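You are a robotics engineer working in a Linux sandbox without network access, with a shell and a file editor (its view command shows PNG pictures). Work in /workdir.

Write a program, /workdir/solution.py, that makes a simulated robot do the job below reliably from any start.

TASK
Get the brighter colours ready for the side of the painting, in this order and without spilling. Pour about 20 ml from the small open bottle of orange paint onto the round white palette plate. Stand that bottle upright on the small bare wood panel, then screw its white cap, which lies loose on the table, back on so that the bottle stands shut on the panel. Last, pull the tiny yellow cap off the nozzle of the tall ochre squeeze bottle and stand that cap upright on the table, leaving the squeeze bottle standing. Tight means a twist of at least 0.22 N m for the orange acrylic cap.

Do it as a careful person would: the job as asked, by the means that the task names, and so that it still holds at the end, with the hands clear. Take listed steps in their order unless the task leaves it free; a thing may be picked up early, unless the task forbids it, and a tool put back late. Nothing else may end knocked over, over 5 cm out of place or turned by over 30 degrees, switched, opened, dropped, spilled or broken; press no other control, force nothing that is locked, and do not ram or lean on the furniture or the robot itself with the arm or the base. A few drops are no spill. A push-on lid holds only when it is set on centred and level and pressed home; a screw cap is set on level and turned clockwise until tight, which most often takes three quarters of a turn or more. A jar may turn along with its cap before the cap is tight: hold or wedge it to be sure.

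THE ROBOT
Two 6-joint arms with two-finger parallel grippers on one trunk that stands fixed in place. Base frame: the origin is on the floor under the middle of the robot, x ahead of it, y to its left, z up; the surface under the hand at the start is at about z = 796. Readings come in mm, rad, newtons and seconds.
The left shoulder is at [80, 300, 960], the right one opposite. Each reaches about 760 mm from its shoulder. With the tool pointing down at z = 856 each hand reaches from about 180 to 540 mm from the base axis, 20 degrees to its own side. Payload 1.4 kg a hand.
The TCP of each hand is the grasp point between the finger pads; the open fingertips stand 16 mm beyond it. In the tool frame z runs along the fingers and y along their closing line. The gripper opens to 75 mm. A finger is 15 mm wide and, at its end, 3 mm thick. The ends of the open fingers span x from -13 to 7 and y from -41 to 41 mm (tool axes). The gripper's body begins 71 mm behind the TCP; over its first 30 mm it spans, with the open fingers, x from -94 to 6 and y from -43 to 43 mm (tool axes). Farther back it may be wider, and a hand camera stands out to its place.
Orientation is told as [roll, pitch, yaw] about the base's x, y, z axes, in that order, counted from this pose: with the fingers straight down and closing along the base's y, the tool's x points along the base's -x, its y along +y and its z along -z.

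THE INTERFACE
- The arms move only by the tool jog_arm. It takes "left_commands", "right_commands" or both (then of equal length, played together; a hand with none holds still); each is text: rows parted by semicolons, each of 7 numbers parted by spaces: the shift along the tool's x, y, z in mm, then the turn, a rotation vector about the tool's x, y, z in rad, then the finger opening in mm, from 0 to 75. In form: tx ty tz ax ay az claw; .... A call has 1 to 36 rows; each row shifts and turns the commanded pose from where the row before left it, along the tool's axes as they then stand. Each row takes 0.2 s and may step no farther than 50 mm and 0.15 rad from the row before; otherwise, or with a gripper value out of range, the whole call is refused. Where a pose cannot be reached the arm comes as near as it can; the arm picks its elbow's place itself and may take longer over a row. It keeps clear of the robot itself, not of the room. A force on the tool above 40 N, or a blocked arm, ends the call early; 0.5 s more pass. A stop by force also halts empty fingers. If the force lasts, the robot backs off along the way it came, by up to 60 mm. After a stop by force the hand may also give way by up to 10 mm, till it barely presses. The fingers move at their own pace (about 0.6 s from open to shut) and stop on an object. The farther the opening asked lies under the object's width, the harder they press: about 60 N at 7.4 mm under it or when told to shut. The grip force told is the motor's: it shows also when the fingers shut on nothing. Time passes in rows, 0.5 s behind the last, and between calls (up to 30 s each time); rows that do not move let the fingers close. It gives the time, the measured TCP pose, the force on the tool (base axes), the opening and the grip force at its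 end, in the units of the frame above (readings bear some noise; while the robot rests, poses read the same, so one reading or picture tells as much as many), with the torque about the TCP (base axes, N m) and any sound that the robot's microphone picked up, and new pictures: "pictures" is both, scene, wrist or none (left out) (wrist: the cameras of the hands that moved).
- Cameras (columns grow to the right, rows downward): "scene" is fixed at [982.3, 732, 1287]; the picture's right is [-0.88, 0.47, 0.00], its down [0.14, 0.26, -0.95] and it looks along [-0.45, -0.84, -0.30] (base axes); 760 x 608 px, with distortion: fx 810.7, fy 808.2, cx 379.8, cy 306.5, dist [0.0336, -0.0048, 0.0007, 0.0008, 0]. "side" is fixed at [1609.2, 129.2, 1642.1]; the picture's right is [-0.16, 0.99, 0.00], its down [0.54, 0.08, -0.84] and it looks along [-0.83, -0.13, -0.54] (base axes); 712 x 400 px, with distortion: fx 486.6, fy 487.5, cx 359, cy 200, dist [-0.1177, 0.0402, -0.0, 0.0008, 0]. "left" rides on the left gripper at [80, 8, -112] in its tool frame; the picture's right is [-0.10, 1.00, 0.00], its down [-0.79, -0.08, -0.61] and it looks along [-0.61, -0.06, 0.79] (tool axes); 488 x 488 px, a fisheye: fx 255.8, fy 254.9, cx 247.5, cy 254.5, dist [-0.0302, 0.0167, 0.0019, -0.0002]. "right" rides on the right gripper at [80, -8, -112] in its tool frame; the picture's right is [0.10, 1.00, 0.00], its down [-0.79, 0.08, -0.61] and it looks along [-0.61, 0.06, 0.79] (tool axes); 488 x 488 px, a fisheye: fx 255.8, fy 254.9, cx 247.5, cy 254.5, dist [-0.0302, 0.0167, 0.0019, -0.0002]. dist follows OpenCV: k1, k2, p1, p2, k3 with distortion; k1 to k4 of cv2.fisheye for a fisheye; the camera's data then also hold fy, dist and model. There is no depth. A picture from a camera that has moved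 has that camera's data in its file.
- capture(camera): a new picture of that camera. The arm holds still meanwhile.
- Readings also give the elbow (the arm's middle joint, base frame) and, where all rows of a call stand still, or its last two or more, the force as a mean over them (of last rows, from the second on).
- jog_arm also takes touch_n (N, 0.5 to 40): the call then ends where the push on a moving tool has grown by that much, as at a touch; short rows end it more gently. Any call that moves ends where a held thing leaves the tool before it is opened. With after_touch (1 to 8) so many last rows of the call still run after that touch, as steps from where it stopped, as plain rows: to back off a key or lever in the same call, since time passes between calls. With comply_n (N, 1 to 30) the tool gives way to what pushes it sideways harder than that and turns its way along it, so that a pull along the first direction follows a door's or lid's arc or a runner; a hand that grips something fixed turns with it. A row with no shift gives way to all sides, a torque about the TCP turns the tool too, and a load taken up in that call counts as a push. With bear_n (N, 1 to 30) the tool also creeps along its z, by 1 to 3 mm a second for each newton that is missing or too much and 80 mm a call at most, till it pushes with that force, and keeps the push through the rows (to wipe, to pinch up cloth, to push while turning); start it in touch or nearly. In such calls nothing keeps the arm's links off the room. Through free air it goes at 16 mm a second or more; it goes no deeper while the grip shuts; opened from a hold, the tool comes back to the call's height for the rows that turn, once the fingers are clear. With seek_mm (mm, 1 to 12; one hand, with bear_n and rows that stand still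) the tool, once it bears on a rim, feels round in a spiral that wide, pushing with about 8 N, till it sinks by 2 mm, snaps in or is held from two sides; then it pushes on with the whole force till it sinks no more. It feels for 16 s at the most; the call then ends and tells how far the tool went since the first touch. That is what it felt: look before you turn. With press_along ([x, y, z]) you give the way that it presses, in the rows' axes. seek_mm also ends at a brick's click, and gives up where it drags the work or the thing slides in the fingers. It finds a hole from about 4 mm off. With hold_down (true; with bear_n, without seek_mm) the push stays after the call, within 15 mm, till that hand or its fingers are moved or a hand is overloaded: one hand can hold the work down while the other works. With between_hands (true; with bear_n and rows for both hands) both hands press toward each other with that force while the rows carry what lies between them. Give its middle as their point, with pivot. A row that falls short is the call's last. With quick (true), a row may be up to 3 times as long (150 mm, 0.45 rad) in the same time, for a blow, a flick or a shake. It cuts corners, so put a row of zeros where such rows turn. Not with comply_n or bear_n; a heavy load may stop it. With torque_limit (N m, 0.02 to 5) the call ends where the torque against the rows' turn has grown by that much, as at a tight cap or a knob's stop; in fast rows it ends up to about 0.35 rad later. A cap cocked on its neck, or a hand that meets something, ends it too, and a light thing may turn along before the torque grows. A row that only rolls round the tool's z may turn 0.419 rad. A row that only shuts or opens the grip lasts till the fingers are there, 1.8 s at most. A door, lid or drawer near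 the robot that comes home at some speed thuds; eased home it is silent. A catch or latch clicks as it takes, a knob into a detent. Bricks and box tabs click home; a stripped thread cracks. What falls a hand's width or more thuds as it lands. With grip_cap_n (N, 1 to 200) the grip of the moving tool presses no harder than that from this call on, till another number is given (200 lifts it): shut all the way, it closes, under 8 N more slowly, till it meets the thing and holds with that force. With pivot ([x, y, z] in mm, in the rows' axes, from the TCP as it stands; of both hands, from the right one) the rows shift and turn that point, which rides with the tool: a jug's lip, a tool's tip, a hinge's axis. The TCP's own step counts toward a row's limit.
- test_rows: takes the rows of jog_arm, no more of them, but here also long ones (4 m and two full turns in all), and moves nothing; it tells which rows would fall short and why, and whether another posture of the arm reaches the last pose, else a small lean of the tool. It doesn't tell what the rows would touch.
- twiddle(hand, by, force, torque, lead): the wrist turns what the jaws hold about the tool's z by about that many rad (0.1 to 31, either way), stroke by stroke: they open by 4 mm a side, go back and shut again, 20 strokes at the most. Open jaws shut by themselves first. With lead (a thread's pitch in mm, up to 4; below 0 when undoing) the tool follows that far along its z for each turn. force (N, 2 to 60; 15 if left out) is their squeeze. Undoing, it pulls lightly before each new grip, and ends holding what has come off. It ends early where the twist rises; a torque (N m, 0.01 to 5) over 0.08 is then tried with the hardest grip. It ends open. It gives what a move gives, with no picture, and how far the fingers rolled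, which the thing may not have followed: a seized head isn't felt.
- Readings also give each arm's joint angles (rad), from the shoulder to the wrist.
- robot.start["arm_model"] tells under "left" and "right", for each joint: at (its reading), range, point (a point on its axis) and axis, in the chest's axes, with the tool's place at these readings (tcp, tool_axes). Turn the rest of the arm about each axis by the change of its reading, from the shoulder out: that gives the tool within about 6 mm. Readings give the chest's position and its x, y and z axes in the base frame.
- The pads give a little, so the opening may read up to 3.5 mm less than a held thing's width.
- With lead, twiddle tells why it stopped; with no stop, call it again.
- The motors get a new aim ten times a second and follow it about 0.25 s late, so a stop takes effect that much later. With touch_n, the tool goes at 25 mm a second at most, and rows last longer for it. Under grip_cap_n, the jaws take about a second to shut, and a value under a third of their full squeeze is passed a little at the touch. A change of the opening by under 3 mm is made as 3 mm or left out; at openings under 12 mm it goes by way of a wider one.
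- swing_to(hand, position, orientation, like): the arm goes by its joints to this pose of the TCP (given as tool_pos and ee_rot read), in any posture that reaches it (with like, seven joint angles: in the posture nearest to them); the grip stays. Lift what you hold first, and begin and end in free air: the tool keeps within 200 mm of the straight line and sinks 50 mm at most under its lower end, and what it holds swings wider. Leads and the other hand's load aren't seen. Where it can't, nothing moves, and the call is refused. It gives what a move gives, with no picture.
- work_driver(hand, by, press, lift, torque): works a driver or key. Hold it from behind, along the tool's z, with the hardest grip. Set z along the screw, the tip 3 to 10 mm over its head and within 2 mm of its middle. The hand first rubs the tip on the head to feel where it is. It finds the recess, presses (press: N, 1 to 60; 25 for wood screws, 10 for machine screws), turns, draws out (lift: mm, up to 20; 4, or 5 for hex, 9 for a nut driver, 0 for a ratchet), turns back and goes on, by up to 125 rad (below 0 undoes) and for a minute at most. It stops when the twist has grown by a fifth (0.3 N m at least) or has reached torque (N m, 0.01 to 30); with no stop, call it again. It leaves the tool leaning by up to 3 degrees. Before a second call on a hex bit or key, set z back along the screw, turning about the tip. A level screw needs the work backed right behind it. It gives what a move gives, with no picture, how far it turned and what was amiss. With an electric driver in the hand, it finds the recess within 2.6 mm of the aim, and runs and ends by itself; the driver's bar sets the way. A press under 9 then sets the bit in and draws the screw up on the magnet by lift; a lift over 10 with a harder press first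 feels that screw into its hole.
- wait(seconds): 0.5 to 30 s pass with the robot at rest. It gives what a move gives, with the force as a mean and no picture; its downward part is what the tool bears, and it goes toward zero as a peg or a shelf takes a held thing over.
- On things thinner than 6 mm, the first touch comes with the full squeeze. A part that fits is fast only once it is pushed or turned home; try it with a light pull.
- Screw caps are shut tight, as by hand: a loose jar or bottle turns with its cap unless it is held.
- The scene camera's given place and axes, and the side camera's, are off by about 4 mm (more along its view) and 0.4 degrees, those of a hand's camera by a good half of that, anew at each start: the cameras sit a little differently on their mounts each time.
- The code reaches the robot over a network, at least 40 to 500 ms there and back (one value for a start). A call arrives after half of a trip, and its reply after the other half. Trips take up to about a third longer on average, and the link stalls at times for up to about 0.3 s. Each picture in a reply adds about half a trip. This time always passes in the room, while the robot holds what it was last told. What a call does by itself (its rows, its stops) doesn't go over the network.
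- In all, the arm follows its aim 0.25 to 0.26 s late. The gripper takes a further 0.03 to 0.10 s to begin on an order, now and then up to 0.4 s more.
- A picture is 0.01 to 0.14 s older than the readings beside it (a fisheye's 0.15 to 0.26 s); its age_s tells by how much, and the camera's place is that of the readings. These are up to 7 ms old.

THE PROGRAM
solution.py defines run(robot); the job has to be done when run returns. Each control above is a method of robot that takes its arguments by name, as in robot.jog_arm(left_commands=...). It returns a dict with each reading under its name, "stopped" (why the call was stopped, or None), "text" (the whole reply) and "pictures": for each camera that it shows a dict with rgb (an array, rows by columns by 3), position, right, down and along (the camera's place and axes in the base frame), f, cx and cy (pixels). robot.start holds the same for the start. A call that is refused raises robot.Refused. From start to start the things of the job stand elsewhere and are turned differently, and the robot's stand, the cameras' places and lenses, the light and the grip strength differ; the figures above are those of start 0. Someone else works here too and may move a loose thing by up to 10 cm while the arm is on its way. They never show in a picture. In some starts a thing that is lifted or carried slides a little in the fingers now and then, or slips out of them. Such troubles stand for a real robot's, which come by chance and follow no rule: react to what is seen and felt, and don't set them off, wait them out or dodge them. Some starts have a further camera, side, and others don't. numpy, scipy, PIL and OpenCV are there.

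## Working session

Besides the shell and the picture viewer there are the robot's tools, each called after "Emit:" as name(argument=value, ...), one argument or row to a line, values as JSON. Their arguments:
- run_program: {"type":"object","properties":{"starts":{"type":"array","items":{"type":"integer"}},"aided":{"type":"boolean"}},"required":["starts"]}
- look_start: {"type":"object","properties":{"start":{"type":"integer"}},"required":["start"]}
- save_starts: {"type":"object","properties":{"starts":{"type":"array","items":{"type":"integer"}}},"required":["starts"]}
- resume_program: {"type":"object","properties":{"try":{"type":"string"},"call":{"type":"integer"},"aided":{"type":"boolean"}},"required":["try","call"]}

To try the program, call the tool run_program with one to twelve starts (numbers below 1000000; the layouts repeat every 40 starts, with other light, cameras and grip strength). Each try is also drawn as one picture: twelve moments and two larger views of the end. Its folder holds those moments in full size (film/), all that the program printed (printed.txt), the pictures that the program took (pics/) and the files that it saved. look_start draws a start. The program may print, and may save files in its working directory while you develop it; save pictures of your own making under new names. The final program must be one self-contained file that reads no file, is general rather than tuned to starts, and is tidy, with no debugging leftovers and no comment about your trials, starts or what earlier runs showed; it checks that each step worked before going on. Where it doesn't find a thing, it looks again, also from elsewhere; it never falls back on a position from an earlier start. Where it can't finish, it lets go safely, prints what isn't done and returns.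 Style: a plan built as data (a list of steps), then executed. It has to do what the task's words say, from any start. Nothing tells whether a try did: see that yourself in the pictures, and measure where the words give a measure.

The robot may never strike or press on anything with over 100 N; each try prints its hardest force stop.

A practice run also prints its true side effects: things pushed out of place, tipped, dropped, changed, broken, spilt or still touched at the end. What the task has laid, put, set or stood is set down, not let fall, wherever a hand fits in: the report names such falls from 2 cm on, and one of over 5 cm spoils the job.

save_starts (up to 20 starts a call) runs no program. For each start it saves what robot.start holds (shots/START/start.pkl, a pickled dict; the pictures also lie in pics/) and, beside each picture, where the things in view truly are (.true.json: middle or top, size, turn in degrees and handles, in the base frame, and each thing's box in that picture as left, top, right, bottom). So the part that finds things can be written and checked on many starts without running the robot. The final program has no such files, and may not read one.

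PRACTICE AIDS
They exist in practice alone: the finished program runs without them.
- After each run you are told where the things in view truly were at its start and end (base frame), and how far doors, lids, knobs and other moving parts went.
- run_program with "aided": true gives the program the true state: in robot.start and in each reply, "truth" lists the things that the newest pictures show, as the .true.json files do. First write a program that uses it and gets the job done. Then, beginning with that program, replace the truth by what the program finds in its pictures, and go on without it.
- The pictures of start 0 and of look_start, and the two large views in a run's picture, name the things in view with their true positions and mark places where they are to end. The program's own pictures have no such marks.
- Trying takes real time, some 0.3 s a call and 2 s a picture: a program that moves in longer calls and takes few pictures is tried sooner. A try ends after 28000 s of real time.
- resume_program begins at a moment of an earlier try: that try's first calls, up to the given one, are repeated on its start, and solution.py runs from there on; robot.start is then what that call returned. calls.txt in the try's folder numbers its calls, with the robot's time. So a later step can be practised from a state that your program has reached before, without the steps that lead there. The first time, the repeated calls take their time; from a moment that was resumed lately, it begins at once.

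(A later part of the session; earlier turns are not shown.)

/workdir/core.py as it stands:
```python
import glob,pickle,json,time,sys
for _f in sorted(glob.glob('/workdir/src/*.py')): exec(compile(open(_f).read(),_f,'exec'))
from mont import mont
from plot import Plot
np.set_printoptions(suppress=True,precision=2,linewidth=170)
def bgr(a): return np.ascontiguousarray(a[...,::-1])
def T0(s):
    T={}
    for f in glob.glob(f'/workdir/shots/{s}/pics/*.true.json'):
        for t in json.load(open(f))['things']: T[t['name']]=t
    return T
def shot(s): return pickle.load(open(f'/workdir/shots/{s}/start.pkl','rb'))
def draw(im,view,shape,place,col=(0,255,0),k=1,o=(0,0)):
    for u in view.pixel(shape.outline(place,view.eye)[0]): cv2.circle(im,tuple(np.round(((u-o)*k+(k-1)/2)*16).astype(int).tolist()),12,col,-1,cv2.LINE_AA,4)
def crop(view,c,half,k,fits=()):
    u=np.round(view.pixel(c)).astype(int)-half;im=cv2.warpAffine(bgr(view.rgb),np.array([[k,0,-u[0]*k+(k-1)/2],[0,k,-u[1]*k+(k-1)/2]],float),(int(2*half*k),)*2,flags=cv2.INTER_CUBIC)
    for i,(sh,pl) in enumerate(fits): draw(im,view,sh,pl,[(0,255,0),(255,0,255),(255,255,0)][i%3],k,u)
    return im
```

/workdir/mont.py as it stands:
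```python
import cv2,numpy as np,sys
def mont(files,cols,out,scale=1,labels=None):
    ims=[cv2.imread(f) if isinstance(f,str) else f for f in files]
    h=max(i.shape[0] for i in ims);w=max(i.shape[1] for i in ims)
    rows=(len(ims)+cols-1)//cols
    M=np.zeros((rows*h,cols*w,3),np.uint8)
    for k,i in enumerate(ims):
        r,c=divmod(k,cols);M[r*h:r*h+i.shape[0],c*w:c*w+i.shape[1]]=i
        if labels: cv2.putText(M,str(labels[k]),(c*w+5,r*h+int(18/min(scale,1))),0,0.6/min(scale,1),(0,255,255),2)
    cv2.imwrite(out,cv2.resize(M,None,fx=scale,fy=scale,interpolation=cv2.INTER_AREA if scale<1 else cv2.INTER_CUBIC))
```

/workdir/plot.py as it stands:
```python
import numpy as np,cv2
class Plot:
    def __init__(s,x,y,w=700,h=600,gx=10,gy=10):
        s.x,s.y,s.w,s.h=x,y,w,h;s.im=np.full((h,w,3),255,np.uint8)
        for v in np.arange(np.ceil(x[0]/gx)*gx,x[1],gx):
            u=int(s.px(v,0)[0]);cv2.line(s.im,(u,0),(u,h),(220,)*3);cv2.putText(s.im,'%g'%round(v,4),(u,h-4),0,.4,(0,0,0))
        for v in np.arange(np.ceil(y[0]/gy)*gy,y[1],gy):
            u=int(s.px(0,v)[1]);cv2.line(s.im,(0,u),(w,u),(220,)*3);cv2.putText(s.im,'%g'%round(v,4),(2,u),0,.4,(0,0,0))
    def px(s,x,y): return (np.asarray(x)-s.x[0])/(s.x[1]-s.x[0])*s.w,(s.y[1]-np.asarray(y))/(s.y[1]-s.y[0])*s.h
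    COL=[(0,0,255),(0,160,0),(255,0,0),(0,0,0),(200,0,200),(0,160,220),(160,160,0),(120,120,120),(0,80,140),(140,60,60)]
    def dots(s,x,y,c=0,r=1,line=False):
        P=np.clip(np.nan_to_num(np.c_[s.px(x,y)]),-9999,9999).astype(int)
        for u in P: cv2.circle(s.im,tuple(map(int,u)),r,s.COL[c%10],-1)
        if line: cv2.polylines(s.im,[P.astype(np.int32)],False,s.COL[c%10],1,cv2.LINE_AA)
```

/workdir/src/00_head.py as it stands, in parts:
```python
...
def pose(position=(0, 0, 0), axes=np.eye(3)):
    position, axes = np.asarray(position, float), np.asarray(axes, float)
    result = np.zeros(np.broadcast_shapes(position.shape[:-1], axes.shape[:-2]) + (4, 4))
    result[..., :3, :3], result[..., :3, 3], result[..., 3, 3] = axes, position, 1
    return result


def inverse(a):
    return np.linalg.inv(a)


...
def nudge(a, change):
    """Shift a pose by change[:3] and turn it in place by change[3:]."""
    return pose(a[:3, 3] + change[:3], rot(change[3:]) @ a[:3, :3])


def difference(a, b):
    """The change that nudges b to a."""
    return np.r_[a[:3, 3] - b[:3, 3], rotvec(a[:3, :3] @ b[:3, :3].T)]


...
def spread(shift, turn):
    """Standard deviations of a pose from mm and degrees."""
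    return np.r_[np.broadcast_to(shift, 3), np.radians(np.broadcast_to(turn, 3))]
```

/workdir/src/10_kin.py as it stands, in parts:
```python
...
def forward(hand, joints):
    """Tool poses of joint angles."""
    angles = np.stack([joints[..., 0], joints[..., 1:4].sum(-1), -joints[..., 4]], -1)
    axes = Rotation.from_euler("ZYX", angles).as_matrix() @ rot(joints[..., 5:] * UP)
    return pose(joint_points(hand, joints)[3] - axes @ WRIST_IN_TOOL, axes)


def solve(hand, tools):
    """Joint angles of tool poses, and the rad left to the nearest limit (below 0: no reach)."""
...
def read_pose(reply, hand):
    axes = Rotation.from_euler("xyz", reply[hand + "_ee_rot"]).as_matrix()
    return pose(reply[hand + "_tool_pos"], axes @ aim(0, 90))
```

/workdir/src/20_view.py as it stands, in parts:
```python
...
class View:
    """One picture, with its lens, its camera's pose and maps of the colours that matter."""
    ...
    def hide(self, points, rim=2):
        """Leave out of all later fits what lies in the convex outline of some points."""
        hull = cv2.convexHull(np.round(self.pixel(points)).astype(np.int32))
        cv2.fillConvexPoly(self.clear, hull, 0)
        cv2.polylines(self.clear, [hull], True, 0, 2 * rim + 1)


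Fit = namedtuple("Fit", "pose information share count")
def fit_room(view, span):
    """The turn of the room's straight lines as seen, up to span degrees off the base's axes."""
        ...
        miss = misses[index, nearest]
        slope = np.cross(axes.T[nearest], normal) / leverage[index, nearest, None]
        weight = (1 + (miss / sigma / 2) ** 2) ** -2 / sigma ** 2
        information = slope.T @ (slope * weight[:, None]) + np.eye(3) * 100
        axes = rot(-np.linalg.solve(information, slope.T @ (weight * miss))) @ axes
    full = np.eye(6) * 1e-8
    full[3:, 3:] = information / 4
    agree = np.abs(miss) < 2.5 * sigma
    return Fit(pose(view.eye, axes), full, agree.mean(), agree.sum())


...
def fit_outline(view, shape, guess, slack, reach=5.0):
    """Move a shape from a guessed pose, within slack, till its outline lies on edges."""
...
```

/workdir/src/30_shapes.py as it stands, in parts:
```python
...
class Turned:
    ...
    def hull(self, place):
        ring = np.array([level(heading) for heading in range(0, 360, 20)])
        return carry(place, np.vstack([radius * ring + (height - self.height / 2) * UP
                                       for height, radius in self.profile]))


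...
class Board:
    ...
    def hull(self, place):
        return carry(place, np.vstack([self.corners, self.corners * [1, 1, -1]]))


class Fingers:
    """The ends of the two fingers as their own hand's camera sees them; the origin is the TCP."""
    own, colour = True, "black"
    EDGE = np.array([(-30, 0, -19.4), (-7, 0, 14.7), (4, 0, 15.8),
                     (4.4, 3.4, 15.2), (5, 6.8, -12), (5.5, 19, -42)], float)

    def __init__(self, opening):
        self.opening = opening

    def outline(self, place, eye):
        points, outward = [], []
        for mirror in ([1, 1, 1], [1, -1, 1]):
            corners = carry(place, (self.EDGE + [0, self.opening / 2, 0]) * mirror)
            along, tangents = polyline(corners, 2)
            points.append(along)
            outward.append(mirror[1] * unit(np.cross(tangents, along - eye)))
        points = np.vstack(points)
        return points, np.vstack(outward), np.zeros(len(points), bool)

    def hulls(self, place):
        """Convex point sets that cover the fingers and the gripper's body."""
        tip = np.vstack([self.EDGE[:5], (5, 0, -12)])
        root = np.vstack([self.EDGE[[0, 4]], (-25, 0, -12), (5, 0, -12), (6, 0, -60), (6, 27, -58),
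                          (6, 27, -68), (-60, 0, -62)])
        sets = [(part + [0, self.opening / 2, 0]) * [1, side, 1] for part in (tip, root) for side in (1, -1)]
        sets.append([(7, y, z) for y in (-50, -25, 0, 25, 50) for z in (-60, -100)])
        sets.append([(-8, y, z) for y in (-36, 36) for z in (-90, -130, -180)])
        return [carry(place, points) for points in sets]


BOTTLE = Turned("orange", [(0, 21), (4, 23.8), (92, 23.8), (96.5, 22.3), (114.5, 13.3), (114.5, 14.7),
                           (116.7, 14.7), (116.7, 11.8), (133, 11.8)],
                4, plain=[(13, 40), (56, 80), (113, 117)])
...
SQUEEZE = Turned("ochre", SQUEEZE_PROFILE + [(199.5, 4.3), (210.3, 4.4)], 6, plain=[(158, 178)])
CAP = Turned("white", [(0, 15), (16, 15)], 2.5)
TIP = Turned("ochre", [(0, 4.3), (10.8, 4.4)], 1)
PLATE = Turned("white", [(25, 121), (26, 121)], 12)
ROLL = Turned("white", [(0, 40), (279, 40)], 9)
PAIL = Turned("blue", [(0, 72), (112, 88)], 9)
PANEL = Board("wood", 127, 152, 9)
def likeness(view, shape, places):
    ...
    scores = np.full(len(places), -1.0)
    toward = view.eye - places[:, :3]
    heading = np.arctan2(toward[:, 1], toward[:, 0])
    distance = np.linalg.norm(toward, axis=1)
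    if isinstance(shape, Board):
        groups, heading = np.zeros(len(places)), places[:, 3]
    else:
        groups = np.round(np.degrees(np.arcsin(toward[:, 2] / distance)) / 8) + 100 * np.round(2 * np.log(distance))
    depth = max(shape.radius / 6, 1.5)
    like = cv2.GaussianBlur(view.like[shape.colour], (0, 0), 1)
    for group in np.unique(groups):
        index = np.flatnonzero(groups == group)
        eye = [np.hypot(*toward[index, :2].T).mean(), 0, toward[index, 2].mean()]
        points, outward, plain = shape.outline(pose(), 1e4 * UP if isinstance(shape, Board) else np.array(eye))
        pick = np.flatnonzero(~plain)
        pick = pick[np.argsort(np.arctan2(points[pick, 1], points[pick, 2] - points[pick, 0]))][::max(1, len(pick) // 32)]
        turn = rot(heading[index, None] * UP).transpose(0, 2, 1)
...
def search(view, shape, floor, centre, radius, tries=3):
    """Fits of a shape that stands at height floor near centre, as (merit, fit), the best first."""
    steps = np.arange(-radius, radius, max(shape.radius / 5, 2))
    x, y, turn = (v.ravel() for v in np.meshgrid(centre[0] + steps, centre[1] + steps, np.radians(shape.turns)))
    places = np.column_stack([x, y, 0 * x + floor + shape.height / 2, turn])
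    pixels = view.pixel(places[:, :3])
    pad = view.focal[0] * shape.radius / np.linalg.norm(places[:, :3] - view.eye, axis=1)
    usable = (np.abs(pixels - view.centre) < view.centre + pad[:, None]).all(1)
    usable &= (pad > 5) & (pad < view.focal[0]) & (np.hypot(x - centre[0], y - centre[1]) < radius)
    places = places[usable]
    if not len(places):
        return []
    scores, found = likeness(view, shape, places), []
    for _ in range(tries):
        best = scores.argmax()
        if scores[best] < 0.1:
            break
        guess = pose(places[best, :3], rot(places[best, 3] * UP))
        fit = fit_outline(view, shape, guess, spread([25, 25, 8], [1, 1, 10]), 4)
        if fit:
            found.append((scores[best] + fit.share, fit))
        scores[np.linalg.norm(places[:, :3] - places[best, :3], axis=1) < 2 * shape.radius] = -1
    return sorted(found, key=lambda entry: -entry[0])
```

View /workdir/v/a.png

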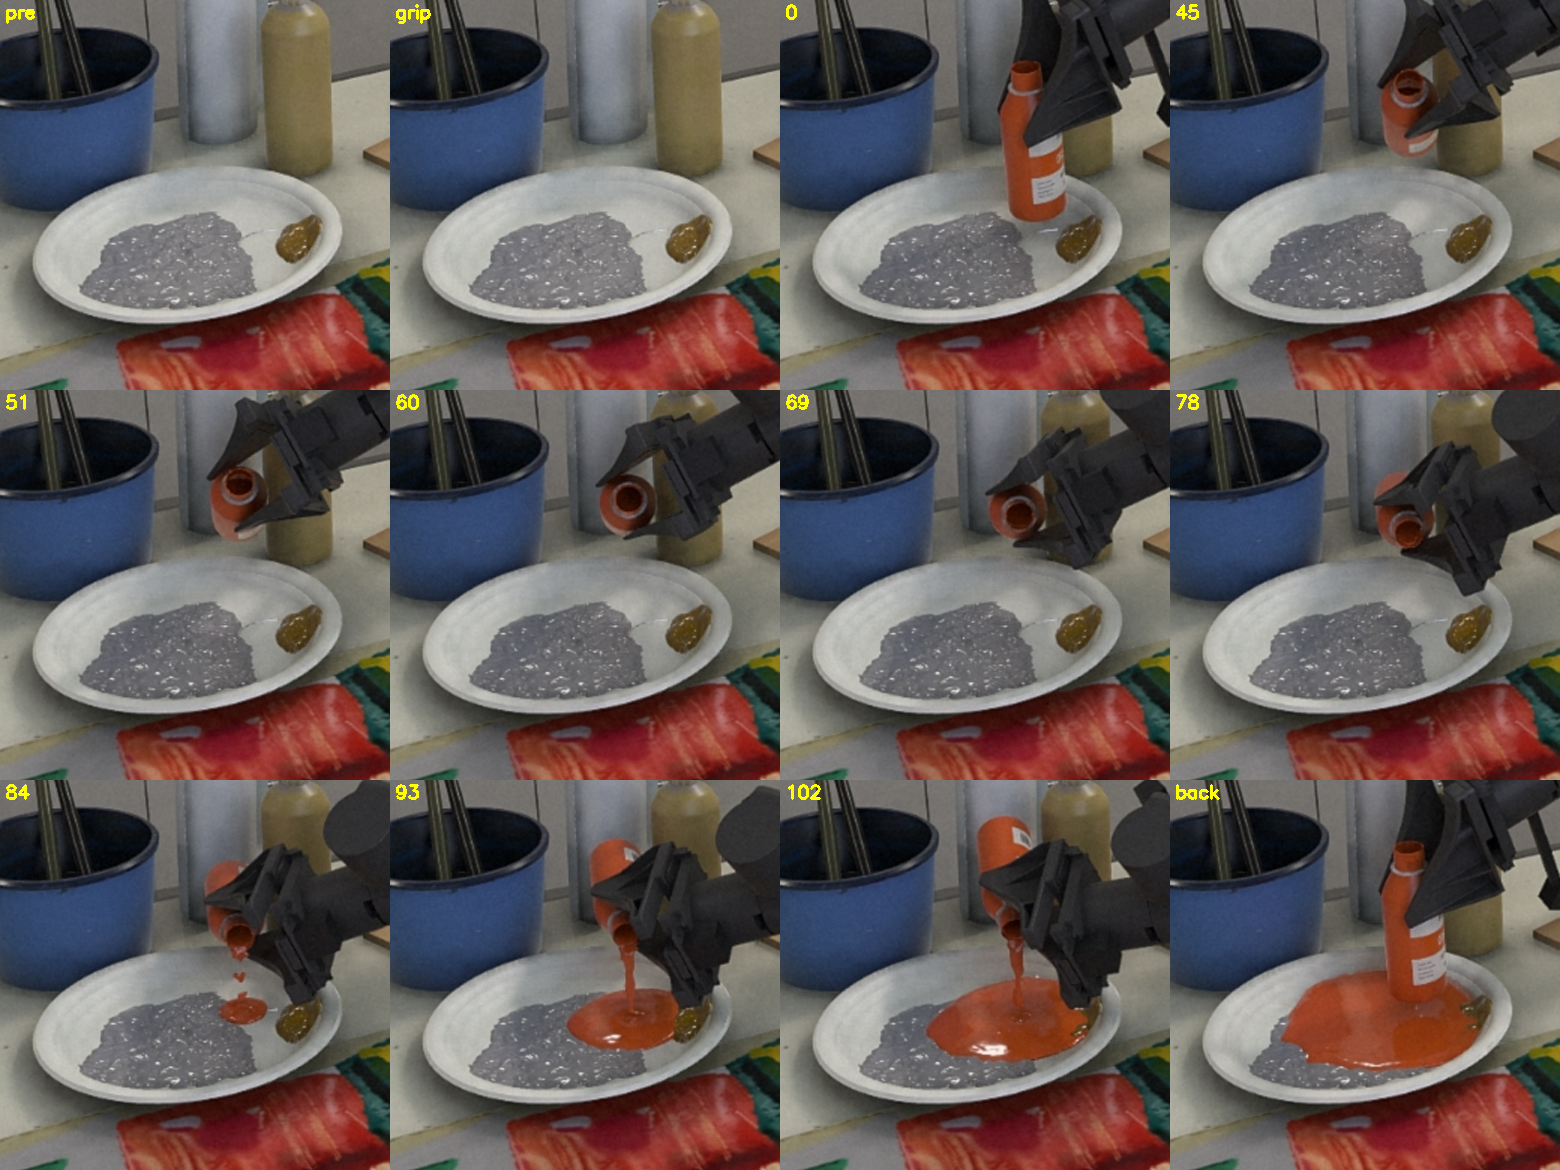

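```bash
cd /workdir/src
python3 - <<'E'
import re
s=open('30_shapes.py').read()
s=s.replace("""[(-30, 0, -19.4), (-7, 0, 14.7), (4, 0, 15.8),
                     (4.4, 3.4, 15.2), (5, 6.8, -12), (5.5, 19, -42)]""","""[(-28.8, 0, -19), (-5.8, 0, 15.1), (5.2, 0, 16.2),
                     (5.6, 3.4, 15.6), (6.2, 6.8, -11.6), (6.7, 19, -41.6)]""")
s=s.replace("""sets.append([(7, y, z) for y in (-50, -25, 0, 25, 50) for z in (-60, -100)])
        sets.append([(-8, y, z) for y in (-36, 36) for z in (-90, -130, -180)])""","""sets.append([(7, y, z) for y in (-50, -25, 0, 25, 50) for z in (-65, -96)])
        sets.append([(-20, y, z) for y in (-30, 30) for z in (-90, -130, -180)])""")
open('30_shapes.py','w').write(s)
s=open('20_view.py').read()
s=s.replace("Fit(pose(view.eye, axes), full","Fit(pose(axes=axes), full")
open('20_view.py','w').write(s)
E
cat > 40_belief.py <<'E'


# ---------------------------------------------------------------- what is known

Kind = namedtuple("Kind", "shape floor girth top")
THINGS = {
    "bottle": Kind(BOTTLE, PAINTING_Z, 24, 133),
    "squeeze": Kind(SQUEEZE, TABLE_Z, 32, 166),
    "cap": Kind(CAP, TABLE_Z, 15, 16),
    "tip": Kind(TIP, TABLE_Z, 5, 11),
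    "panel": Kind(PANEL, TABLE_Z, 0, 0),
    "plate": Kind(PLATE, TABLE_Z + 3.5, 122, 30),
    "roll": Kind(ROLL, TABLE_Z, 58, 280),
    "pail": Kind(PAIL, TABLE_Z, 92, 210),
}
WOBBLE = spread(1.5, 0.45)


class Belief:
    """A Kalman filter whose state is made of named parts of six numbers each."""

    def __init__(self):
        self.slots, self.state, self.cov = {}, np.zeros(0), np.zeros((0, 0))
        self.base, self.holder, self.joints = {}, {}, {}
        for hand in HANDS:
            self.restart(hand + " joints", np.radians([0.8, 0.6, 0.8, 2.0, 2.0, 3.0]))
            self.restart(hand + " wobble", WOBBLE)
            self.restart(hand + " camera", spread(2.5, 0.3))
        for camera in ("scene", "side"):
            self.restart(camera + " camera", spread([4, 4, 8], 0.4))

    def restart(self, name, sigma):
        if name not in self.slots:
            self.slots[name] = slice(len(self.state), len(self.state) + 6)
            self.state, self.cov = np.pad(self.state, (0, 6)), np.pad(self.cov, (0, 6))
        slot = self.slots[name]
        self.state[slot] = self.cov[slot] = self.cov[:, slot] = 0
        self.loosen(name, sigma)

    def loosen(self, name, sigma):
        self.cov[self.slots[name], self.slots[name]] += np.diag(np.square(sigma))

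    def part(self, name):
        return self.state[self.slots[name]]

    def doubt(self, name):
        """The standard deviation of a thing's position along its least certain direction."""
        slot = self.slots[name]
        return np.sqrt(np.linalg.eigvalsh(self.cov[slot, slot][:3, :3]).max())

    def moved(self, hand, joints):
        """Take in new joint readings: what was learnt of the wobble fades with the way gone."""
        kept = np.exp(-np.linalg.norm(joints - self.joints.get(hand, joints)) / 0.8)
        slot = self.slots[hand + " wobble"]
        self.state[slot] *= kept
        self.cov[slot] *= kept
        self.cov[:, slot] *= kept
        self.loosen(hand + " wobble", WOBBLE * np.sqrt(1 - kept ** 2))
        self.joints[hand] = joints

    def tool(self, hand):
        """The true pose of a hand's TCP."""
        posed = forward(hand, self.joints[hand] + self.part(hand + " joints"))
        return posed @ nudge(pose(), self.part(hand + " wobble"))

    def readings_for(self, hand, tools):
        """The joint readings at which the TCP truly has these poses, and their margins."""
        joints, margin = solve(hand, tools @ inverse(nudge(pose(), self.part(hand + " wobble"))))
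        joints = joints - self.part(hand + " joints")
        return joints, np.minimum(margin + 0.05, np.minimum(joints - JOINT_LOW, JOINT_HIGH - joints).min(-1))

    def camera(self, view):
        mounted = view.told @ nudge(pose(), self.part(view.name + " camera"))
        if view.name not in HANDS:
            return mounted
        return self.tool(view.name) @ inverse(forward(view.name, self.joints[view.name])) @ mounted

    def put(self, name, place, sigma, holder=None):
        """Start a thing anew at a pose, standing free or riding with a hand."""
        self.base[name] = inverse(self.tool(holder)) @ place if holder else place
        self.holder[name] = holder
        self.restart(name, sigma)

    def in_hand(self, name):
        return nudge(self.base[name], self.part(name))

    def place(self, name):
        if name == "room":
            return pose()
        if name in HANDS:
            return self.tool(name)
        holder = self.holder[name]
        return self.tool(holder) @ self.in_hand(name) if holder else self.in_hand(name)

    def at(self, name):
        return self.place(name)[:3, 3]

    def slopes(self, function, names):
        """A function of the state, and its derivatives by the parts with these names."""
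        value = function()
        jacobian = np.zeros((len(value), len(self.state)))
        for part, slot in self.slots.items():
            if part.split()[0] in names:
                for k in range(slot.start, slot.stop):
                    self.state[k] += 1e-4
                    jacobian[:, k] = (function() - value) / 1e-4
                    self.state[k] -= 1e-4
        return value, jacobian

    def seen(self, view, name):
        """The pose that a thing should seem to have, given the pose that the view assumes."""
        return view.pose @ inverse(self.camera(view)) @ self.place(name)

    def expect(self, view, name):
        """That pose, and the standard deviations of its six numbers."""
        guess = self.seen(view, name)
        _, jacobian = self.slopes(lambda: difference(self.seen(view, name), guess),
                                  (view.name, name, self.holder.get(name)))
        return guess, np.sqrt(np.diag(jacobian @ self.cov @ jacobian.T))

    def fuse(self, view, name, fit, floor, gate=25.0):
        """Take in a fit unless it contradicts what is known; floor adds to its covariance."""
        miss, jacobian = self.slopes(lambda: difference(self.seen(view, name), fit.pose),
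                                     (view.name, name, self.holder.get(name)))
        weight = inverse(jacobian @ self.cov @ jacobian.T + inverse(fit.information) + floor)
        if miss @ weight @ miss > gate:
            return False
        gain = self.cov @ jacobian.T @ weight
        self.state -= gain @ miss
        self.cov -= gain @ jacobian @ self.cov
        self.cov = (self.cov + self.cov.T) / 2
        view.pose = self.camera(view)
        return True


def fit_floor(view, fit, size):
    """The covariance that an outline fit has on top of its own, for a thing of this size."""
    sight = fit.pose[:3, 3] - view.eye
    distance = np.linalg.norm(sight)
    pixel = distance / view.focal[0]
    floor = np.diag(spread(0.2 + 0.3 * pixel, 0.6) ** 2)
    floor[:3, :3] += np.outer(sight, sight) * (0.004 + 0.35 * pixel / size) ** 2
    return floor


class Sight:
    """Turns pictures into knowledge."""

    def __init__(self, belief):
        self.belief = belief

    def open_view(self, name, picture, opening=None):
        """A view whose pose is the best known; for a hand's camera, refined by fingers and room."""
        belief, view = self.belief, View(name, picture)
        view.pose = belief.camera(view)
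        if name not in HANDS:
            return view
        fingers = Fingers(opening)
        if opening > OPEN - 1:
            guess, sigma = belief.expect(view, name)
            fit = fit_outline(view, fingers, guess, spread(4, 0.3), 2 + 1.5 * sigma[:3].max())
            if fit and fit.share > 0.8:
                belief.fuse(view, name, fit, np.diag(spread(0.6, 1) ** 2))
        for points in fingers.hulls(belief.tool(name)):
            view.hide(points)
        sigma = belief.expect(view, "room")[1][3:]
        fit = fit_room(view, min(2 + 3 * np.degrees(sigma.max()), 11))
        if fit and fit.count >= 20:
            belief.fuse(view, "room", fit, np.diag(spread(1, 0.2) ** 2), 16)
        return view

    def shade(self, view, name):
        """Hide the known things that stand nearer to the camera than a thing."""
        view.clear = view.unshaded.copy()
        belief = self.belief
        far = np.linalg.norm(belief.at(name) - view.eye) if name in belief.base else np.inf
        for other in ("bottle", "squeeze", "roll"):
            if other != name and other in belief.base:
                if name in ("panel", "plate") or np.linalg.norm(belief.at(other) - view.eye) < far < np.inf:
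                    view.hide(THINGS[other].shape.hull(belief.place(other)))

    def track(self, view, name, least=0.6):
        """Fit a thing where it is thought to be; tell whether it is there."""
        shape = THINGS[name].shape
        guess, sigma = self.belief.expect(view, name)
        pixel = np.linalg.norm(guess[:3, 3] - view.eye) / view.focal[0]
        reach = np.clip(1.5 + sigma[:3].max() / pixel, 2, 8)
        fit = fit_outline(view, shape, guess, 3 * sigma + spread(2, 1), reach)
        return bool(fit and fit.share >= least
                    and self.belief.fuse(view, name, fit, fit_floor(view, fit, max(shape.height, 2 * shape.radius))))
E
cd ..; cat > t6.py <<'E'
from core import *
NAMES={'bottle':'orange acrylic bottle','squeeze':'yellow paint squeeze bottle','cap':'orange acrylic cap','panel':'bare wood panel','plate':'palette plate','roll':'paper towel roll'}
name=sys.argv[1];cam=sys.argv[2];K=THINGS[name];ims=[];out=[]
for s in range(40):
    r=shot(s);t=T0(s);b=Belief()
    for h in HANDS:b.moved(h,solve(h,read_pose(r,h))[0])
    v=Sight(b).open_view(cam,r['pictures'][cam],75)
    c=np.array(t[NAMES[name]]['centre']) if name!='pail' else np.array(t['palette plate']['centre'])+([50,-196,40] if s!=24 else [-196,-50,40])
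    t0=time.time();F=search(v,K.shape,K.floor,(600,-200),450);dt=time.time()-t0
    e=[np.linalg.norm(f.pose[:2,3]-c[:2]) for m,f in F]
    print(s,'%.1fs'%dt,' | '.join('%.2f sh%.2f e%.0f'%(m,f.share,x) for (m,f),x in zip(F,e)),'BAD' if not e or e[0]>30 else '')
    half=int(max(K.shape.height/2,K.shape.radius)*1.5*v.focal[0]/np.linalg.norm(c-v.eye))+8
    ims.append(cv2.resize(crop(v,c,half,200/half/2,[(K.shape,f.pose) for m,f in F[:2]]),(200,200)))
mont(ims,8,'v/a.png',1,list(range(40)))
E
python3 t6.py plate scene
```

```text
0 0.1s 1.71 sh1.00 e21 | 1.02 sh0.53 e500 | 0.77 sh0.36 e365 
1 0.1s 1.65 sh1.00 e6 | 0.87 sh0.45 e286 | 0.82 sh0.43 e507 
2 0.1s 1.67 sh1.00 e14 | 1.10 sh0.65 e465 | 0.86 sh0.48 e138 
3 0.1s 1.60 sh1.00 e16 | 1.12 sh0.71 e338 | 1.11 sh0.72 e471 
4 0.1s 1.62 sh1.00 e14 | 1.05 sh0.65 e426 | 0.99 sh0.53 e533 
5 0.1s 1.61 sh1.00 e9 | 1.09 sh0.61 e422 | 1.04 sh0.60 e370 
6 0.1s 1.65 sh1.00 e11 | 1.10 sh0.67 e234 | 0.84 sh0.43 e445 
7 0.1s 1.63 sh1.00 e16 | 0.98 sh0.63 e444 | 0.94 sh0.53 e471 
8 0.1s 1.63 sh1.00 e9 | 1.05 sh0.61 e566 | 0.87 sh0.47 e464 
9 0.1s 1.60 sh1.00 e21 | 1.17 sh0.63 e565 | 1.01 sh0.59 e351 
10 0.1s 1.68 sh1.00 e16 | 1.08 sh0.63 e433 | 0.81 sh0.33 e285 
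11 0.1s 1.60 sh1.00 e16 | 1.04 sh0.57 e429 | 0.89 sh0.41 e377 
12 0.1s 1.62 sh1.00 e7 | 1.13 sh0.69 e438 | 0.91 sh0.47 e170 
13 0.1s 1.33 sh0.84 e339 | 1.17 sh0.71 e364 | 0.99 sh0.41 e87 BAD
14 0.1s 1.60 sh1.00 e12 | 1.23 sh0.79 e457 | 0.97 sh0.53 e302 
15 0.1s 1.67 sh1.00 e7 | 1.29 sh0.79 e512 | 1.07 sh0.55 e328 
16 0.1s 1.27 sh0.67 e51 | 1.13 sh0.65 e391 | 1.08 sh0.60 e477 BAD
17 0.1s 1.66 sh1.00 e21 | 1.10 sh0.63 e477 | 0.88 sh0.53 e340 
18 0.1s 1.63 sh1.00 e9 | 0.88 sh0.47 e452 | 0.84 sh0.42 e522 
19 0.1s 1.64 sh1.00 e15 | 1.14 sh0.65 e562 | 1.08 sh0.64 e409 
20 0.1s 1.61 sh1.00 e11 | 1.05 sh0.64 e427 | 0.98 sh0.57 e454 
21 0.1s 1.05 sh0.60 e328 | 1.02 sh0.43 e111 | 1.00 sh0.61 e544 BAD
22 0.1s 1.61 sh1.00 e17 | 1.27 sh0.73 e384 | 0.96 sh0.52 e225 
23 0.1s 1.34 sh0.75 e28 | 1.12 sh0.67 e395 | 1.10 sh0.62 e217 
24 0.1s 1.70 sh1.00 e23 | 0.84 sh0.51 e416 | 0.81 sh0.39 e448 
25 0.1s 1.41 sh0.75 e12 | 0.98 sh0.48 e379 | 0.86 sh0.48 e285 
26 0.1s 1.59 sh1.00 e16 | 1.15 sh0.68 e569 | 1.14 sh0.69 e400 
27 0.1s 1.09 sh0.61 e373 | 1.09 sh0.63 e299 | 0.97 sh0.34 e85 BAD
28 0.1s 1.67 sh1.00 e14 | 1.02 sh0.58 e242 | 0.87 sh0.40 e370 
29 0.1s 1.71 sh1.00 e5 | 1.21 sh0.74 e442 | 0.86 sh0.42 e326 
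30 0.1s 1.55 sh1.00 e14 | 1.20 sh0.70 e367 | 1.14 sh0.73 e360 
31 0.1s 1.63 sh1.00 e10 | 1.20 sh0.75 e408 | 1.09 sh0.63 e344 
32 0.1s 1.51 sh0.89 e46 | 1.09 sh0.62 e431 | 1.01 sh0.55 e456 BAD
33 0.1s 1.61 sh1.00 e18 | 1.07 sh0.58 e498 | 1.03 sh0.58 e408 
34 0.1s 1.62 sh1.00 e18 | 1.01 sh0.58 e214 | 0.99 sh0.54 e549 
35 0.1s 1.61 sh0.99 e11 | 1.09 sh0.65 e285 | 0.89 sh0.42 e574 
36 0.1s 1.68 sh1.00 e12 | 1.04 sh0.61 e398 | 0.95 sh0.52 e454 
37 0.1s 1.65 sh0.99 e13 | 0.87 sh0.44 e474 | 0.83 sh0.46 e248 
38 0.1s 1.65 sh1.00 e6 | 1.03 sh0.63 e422 | 0.84 sh0.46 e196 
39 0.1s 1.63 sh1.00 e6 | 1.08 sh0.58 e512 | 0.95 sh0.54 e294 
```

View /workdir/v/a.png

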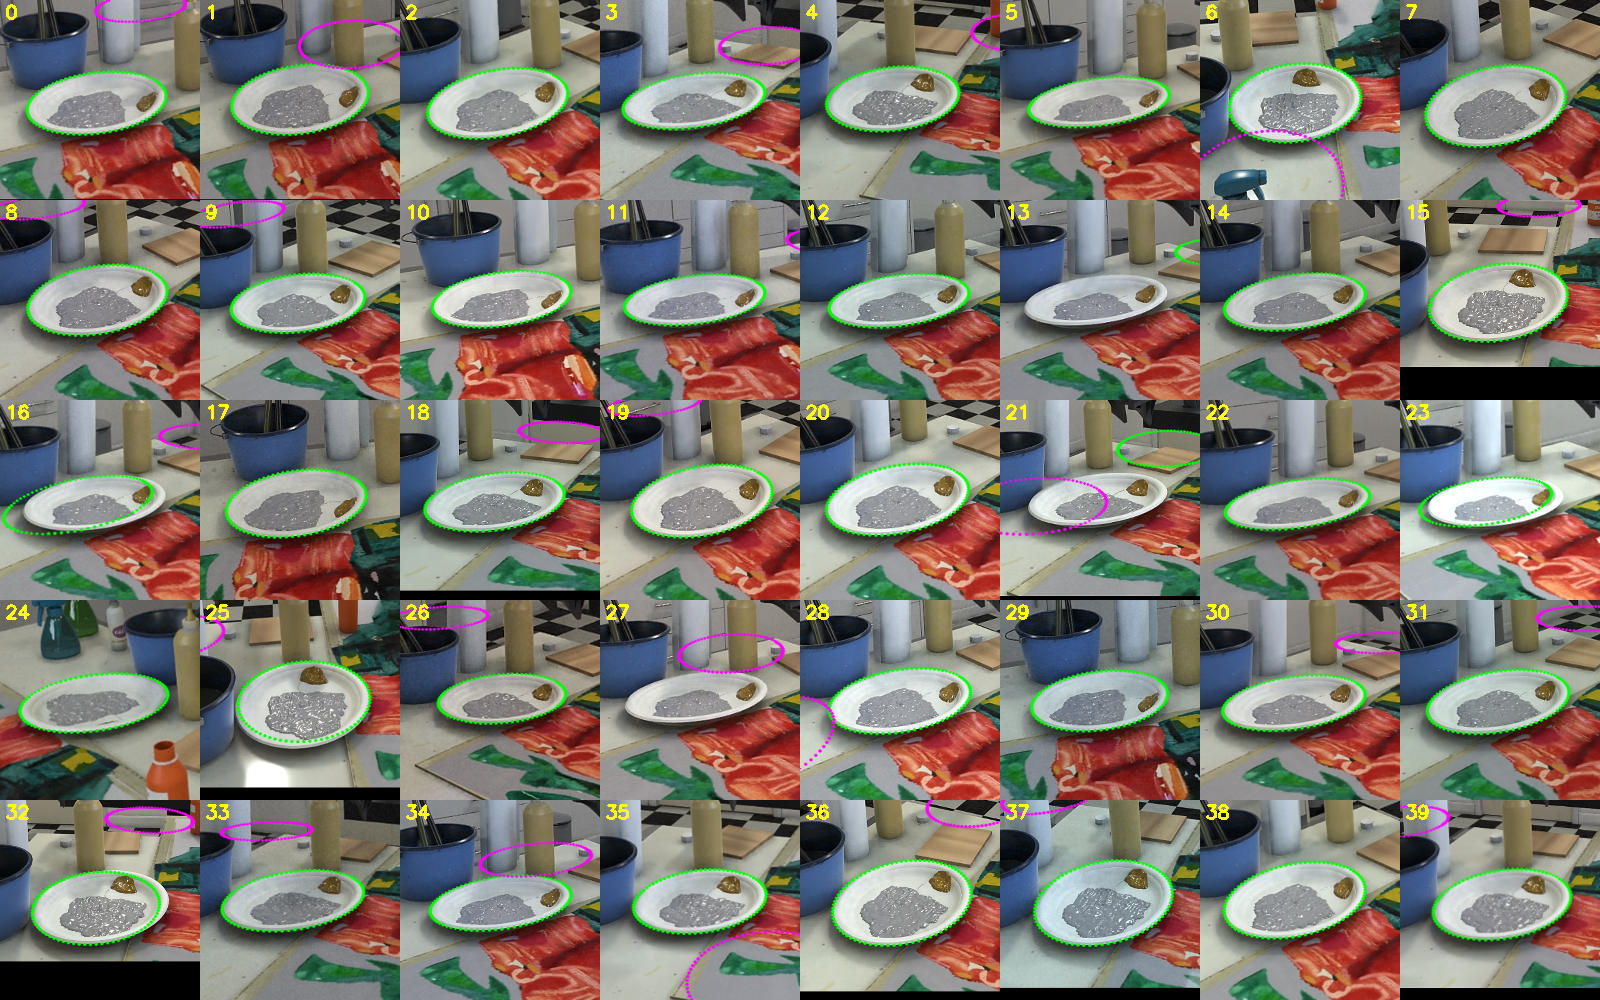

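```bash
cd /workdir; python3 - <<'E'
s=open('src/30_shapes.py').read()
s=s.replace("depth = max(shape.radius / 6, 1.5)","depth = np.clip(shape.radius / 6, 1.5, 8)").replace("max(shape.radius / 5, 2))","np.clip(shape.radius / 5, 2, 10))").replace("< 2 * shape.radius] = -1","< min(2 * shape.radius, 50)] = -1").replace("tries=3","tries=4")
open('src/30_shapes.py','w').write(s)
s=open('t6.py').read()
s=s.replace("    print(s,'%.1fs'%dt,' | '","    out.append(np.r_[F[0][1].pose[:3,3]-c,F[0][0],F[0][1].share,max([m for (m,f),x in zip(F,e) if x>50]+[0]),dt] if F else np.full(7,np.nan))\n    if not e or e[0]>30 or len(sys.argv)>3: print(s,'%.1fs'%dt,' | '")
s+="print(name,cam,'dx dy dz merit share wrong dt: med',np.nanmedian(out,0),'p10',np.nanpercentile(out,10,axis=0),'p90',np.nanpercentile(out,90,axis=0))\n"
s=s.replace("'v/a.png'","f'v/{name}.png'")
open('t6.py','w').write(s)
E
for n in plate roll pail bottle squeeze; do python3 t6.py $n scene; done; for n in cap panel; do python3 t6.py $n right; done
```

```text
plate scene dx dy dz merit share wrong dt: med [ 6.93  8.67 -0.66  1.68  1.    1.03  0.12] p10 [ 1.25  1.78 -4.38  1.65  1.    0.91  0.11] p90 [15.01 16.11  2.63  1.74  1.    1.26  0.13]
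4 0.1s 1.19 sh0.67 e124 | 1.19 sh0.68 e41 | 1.11 sh0.67 e127 | 0.89 sh0.47 e199 BAD
6 0.1s 1.01 sh0.54 e442 | 0.94 sh0.51 e134 | 0.91 sh0.52 e128 | 0.86 sh0.44 e179 BAD
8 0.1s 1.43 sh0.75 e34 | 1.26 sh0.73 e32 | 1.18 sh0.68 e63 | 1.13 sh0.64 e58 BAD
15 0.1s 1.07 sh0.66 e326 | 1.06 sh0.63 e81 | 1.02 sh0.62 e106 | 0.98 sh0.57 e368 BAD
17 0.1s 1.50 sh0.83 e31 | 1.35 sh0.73 e108 | 1.33 sh0.80 e109 | 1.13 sh0.52 e181 BAD
19 0.1s 1.55 sh0.85 e32 | 1.37 sh0.82 e34 | 1.15 sh0.65 e279 | 1.14 sh0.64 e305 BAD
21 0.1s 1.51 sh0.83 e32 | 1.46 sh0.83 e33 | 1.35 sh0.77 e26 | 1.05 sh0.53 e141 BAD
22 0.1s 1.67 sh0.90 e35 | 1.55 sh0.95 e2 | 1.53 sh0.91 e36 | 1.53 sh0.92 e3 BAD
25 0.1s 1.07 sh0.66 e99 | 0.93 sh0.49 e46 | 0.79 sh0.36 e398 | 0.79 sh0.39 e284 BAD
26 0.1s 1.38 sh0.76 e54 | 1.22 sh0.73 e48 | 1.22 sh0.77 e70 | 1.17 sh0.72 e19 BAD
32 0.1s 1.27 sh0.75 e108 | 1.20 sh0.73 e109 | 1.19 sh0.74 e118 | 0.85 sh0.42 e192 BAD
35 0.1s 1.23 sh0.70 e85 | 1.16 sh0.65 e144 | 1.05 sh0.54 e178 | 1.02 sh0.54 e164 BAD
39 0.1s 1.22 sh0.63 e73 | 1.18 sh0.73 e113 | 1.16 sh0.70 e330 | 0.99 sh0.55 e265 BAD
roll scene dx dy dz merit share wrong dt: med [ 3.14 -3.43 -0.38  1.51  0.84  1.19  0.13] p10 [-16.31 -24.11  -9.59   1.14   0.65   0.81   0.12] p90 [78.55 37.41  9.55  1.69  0.95  1.46  0.14]
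0 0.1s 0.93 sh0.50 e63 | 0.81 sh0.56 e21 | 0.80 sh0.51 e85 | 0.43 sh0.20 e78 BAD
1 0.1s 1.06 sh0.54 e87 | 0.84 sh0.54 e91 | 0.84 sh0.60 e42 | 0.36 sh0.14 e96 BAD
2 0.1s 1.15 sh0.66 e32 | 0.97 sh0.66 e36 | 0.88 sh0.66 e30 | 0.42 sh0.20 e157 BAD
5 0.1s 1.00 sh0.59 e32 | 0.91 sh0.59 e26 | 0.84 sh0.59 e37 | 0.58 sh0.30 e131 BAD
10 0.1s 1.06 sh0.58 e69 | 0.88 sh0.58 e76 | 0.79 sh0.56 e63 | 0.55 sh0.30 e165 BAD
11 0.1s 1.07 sh0.57 e73 | 0.93 sh0.57 e79 | 0.56 sh0.28 e131 | 0.55 sh0.30 e50 BAD
12 0.1s 1.17 sh0.66 e40 | 0.97 sh0.65 e44 | 0.92 sh0.67 e36 | 0.67 sh0.41 e36 BAD
14 0.1s 1.21 sh0.68 e39 | 1.02 sh0.69 e36 | 0.96 sh0.68 e43 | 0.67 sh0.41 e31 BAD
17 0.1s 1.05 sh0.57 e57 | 0.83 sh0.57 e52 | 0.83 sh0.55 e64 | 0.39 sh0.18 e113 BAD
18 0.1s 1.45 sh0.71 e32 | 0.97 sh0.69 e34 | 0.59 sh0.31 e157 | 0.44 sh0.18 e110 BAD
20 0.1s 1.35 sh0.69 e32 | 0.96 sh0.69 e36 | 0.43 sh0.22 e157 | 0.38 sh0.13 e82 BAD
23 0.1s 1.11 sh0.68 e35 | 1.08 sh0.70 e43 | 0.49 sh0.25 e129 | 0.45 sh0.23 e180 BAD
26 0.1s 1.23 sh0.75 e32 | 1.13 sh0.78 e43 | 1.00 sh0.78 e55 | 0.50 sh0.27 e243 BAD
27 0.1s 1.18 sh0.64 e30 | 0.99 sh0.64 e25 | 0.62 sh0.35 e113 | 0.55 sh0.27 e92 BAD
28 0.1s 1.33 sh0.68 e33 | 0.96 sh0.69 e37 | 0.47 sh0.22 e96 | 0.44 sh0.22 e149 BAD
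29 0.1s 1.14 sh0.66 e71 | 0.97 sh0.66 e64 | 0.93 sh0.64 e77 | 0.42 sh0.21 e179 BAD
33 0.1s 1.51 sh0.75 e32 | 0.59 sh0.29 e137 | 0.50 sh0.22 e70 | 0.37 sh0.11 e68 BAD
38 0.1s 1.26 sh0.67 e42 | 0.94 sh0.65 e46 | 0.45 sh0.22 e135 | 0.40 sh0.17 e136 BAD
pail scene dx dy dz merit share wrong dt: med [-14.18 -22.91 -12.25   1.22   0.67   0.5    0.11] p10 [-19.95 -63.21 -18.98   1.03   0.55   0.     0.1 ] p90 [-7.54 -5.54 -6.2   1.39  0.74  1.05  0.11]
bottle scene dx dy dz merit share wrong dt: med [-4.44 -2.31 -2.1   1.87  0.99  0.83  0.34] p10 [-12.92 -10.44  -8.62   1.8    0.95   0.     0.3 ] p90 [4.31 7.44 3.12 1.93 1.   0.99 0.39]
4 0.2s 1.81 sh0.97 e44 | 1.49 sh0.97 e40 | 1.45 sh0.97 e47 | 1.26 sh0.97 e51 BAD
8 0.2s 1.83 sh0.95 e33 | 1.43 sh0.95 e36 | 1.41 sh0.94 e31 | 1.24 sh0.94 e38 BAD
9 0.2s 1.66 sh0.93 e37 | 1.42 sh0.93 e43 | 1.35 sh0.91 e30 | 1.28 sh0.93 e48 BAD
11 0.2s 1.67 sh0.85 e49 | 1.38 sh0.85 e51 | 1.34 sh0.85 e46 | 1.28 sh0.85 e54 BAD
12 0.2s 1.67 sh0.91 e52 | 1.45 sh0.91 e50 | 1.42 sh0.91 e54 | 0.88 sh0.50 e110 BAD
14 0.3s 1.69 sh0.91 e51 | 1.49 sh0.91 e49 | 1.43 sh0.91 e53 | 1.33 sh0.91 e55 BAD
34 0.2s 1.60 sh0.88 e45 | 1.41 sh0.88 e42 | 1.39 sh0.86 e48 | 1.27 sh0.85 e51 BAD
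35 0.2s 1.77 sh0.96 e49 | 1.44 sh0.96 e53 | 1.40 sh0.96 e45 | 0.77 sh0.46 e80 BAD
squeeze scene dx dy dz merit share wrong dt: med [-6.11 -5.62 -3.1   1.78  0.92  0.    0.22] p10 [-26.63 -29.33 -10.08   1.66   0.88   0.     0.21] p90 [3.24 1.55 3.66 1.84 0.97 1.28 0.24]
1 0.5s 1.38 sh0.69 e192 | 1.37 sh0.89 e403 | 1.19 sh0.48 e11 | 0.93 sh0.50 e296 BAD
2 0.5s 1.76 sh1.00 e106 | 1.26 sh0.82 e157 | 1.24 sh0.83 e371 BAD
3 0.5s 1.52 sh1.00 e118 | 1.28 sh0.83 e369 | 1.15 sh0.70 e129 | 1.09 sh0.64 e136 BAD
4 0.5s 1.25 sh0.69 e211 | 1.25 sh0.70 e116 | 1.25 sh0.52 e17 | 1.23 sh0.68 e248 BAD
5 0.6s 1.26 sh0.82 e130 | 1.19 sh0.55 e14 | 1.06 sh0.58 e34 | 0.80 sh0.39 e49 BAD
8 0.6s 1.49 sh0.77 e208 | 1.41 sh0.91 e379 | 1.39 sh0.72 e20 | 1.06 sh0.56 e274 BAD
10 0.6s 1.76 sh1.00 e59 | 1.01 sh0.59 e268 | 0.93 sh0.50 e238 | 0.88 sh0.42 e81 BAD
13 0.6s 1.67 sh1.00 e111 | 1.10 sh0.50 e29 | 1.07 sh0.62 e149 | 0.96 sh0.52 e289 BAD
14 0.6s 1.50 sh0.80 e187 | 1.41 sh0.88 e402 | 1.23 sh0.52 e16 | 1.18 sh0.72 e118 BAD
15 0.5s 1.72 sh0.86 e44 | 1.40 sh0.75 e133 | 1.40 sh0.78 e3 | 1.01 sh0.51 e255 BAD
20 0.5s 1.79 sh1.00 e58 | 1.35 sh0.92 e370 | 1.34 sh0.85 e16 | 0.93 sh0.52 e229 BAD
22 0.5s 1.58 sh1.00 e61 | 1.16 sh0.55 e21 | 0.83 sh0.40 e330 | 0.78 sh0.35 e217 BAD
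27 0.5s 1.15 sh0.61 e317 | 1.04 sh0.61 e228 | 1.00 sh0.47 e6 | 0.97 sh0.56 e263 BAD
29 0.6s 1.71 sh1.00 e63 | 1.06 sh0.61 e125 | 0.96 sh0.45 e25 | 0.83 sh0.39 e71 BAD
30 0.5s 1.34 sh0.81 e142 | 1.18 sh0.69 e326 | 1.12 sh0.58 e49 BAD
34 0.5s 1.37 sh0.94 e336 | 1.27 sh0.83 e381 | 1.10 sh0.67 e115 | 0.90 sh0.39 e66 BAD
35 0.5s 1.65 sh1.00 e109 | 1.44 sh0.81 e21 | 1.23 sh0.77 e172 | 1.10 sh0.68 e127 BAD
37 0.5s 1.67 sh1.00 e51 | 1.24 sh0.77 e124 | 1.19 sh0.74 e126 | 1.00 sh0.55 e227 BAD
38 0.5s 1.06 sh0.66 e242 | 0.95 sh0.50 e221 | 0.95 sh0.54 e116 BAD
39 0.5s 1.77 sh1.00 e63 | 1.19 sh0.73 e122 | 1.18 sh0.74 e130 | 0.98 sh0.55 e263 BAD
cap right dx dy dz merit share wrong dt: med [13.93  5.08 -4.32  1.65  0.91  1.38  0.52] p10 [-64.88  -9.95 -28.91   1.33   0.69   1.25   0.47] p90 [ 81.66 182.05   8.68   1.76   1.     1.71   0.58]
24 0.9s 0.89 sh0.61 e381 | 0.87 sh0.57 e11 | 0.87 sh0.59 e423 | 0.71 sh0.44 e306 BAD
panel right dx dy dz merit share wrong dt: med [ 7.26 -0.02 -1.16  1.9   1.    0.83  0.75] p10 [-6.86 -7.64 -5.35  1.64  0.98  0.61  0.69] p90 [16.67  5.99  0.35  1.99  1.    0.99  0.95]
```

```bash
cd /workdir; python3 -c "
from mont import *
import cv2
a=[cv2.imread(f'v/{n}.png')[:400] for n in ('roll','pail','cap')]
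cv2.imwrite('v/a.png',np.vstack(a))"
```

```text
(no output)
```

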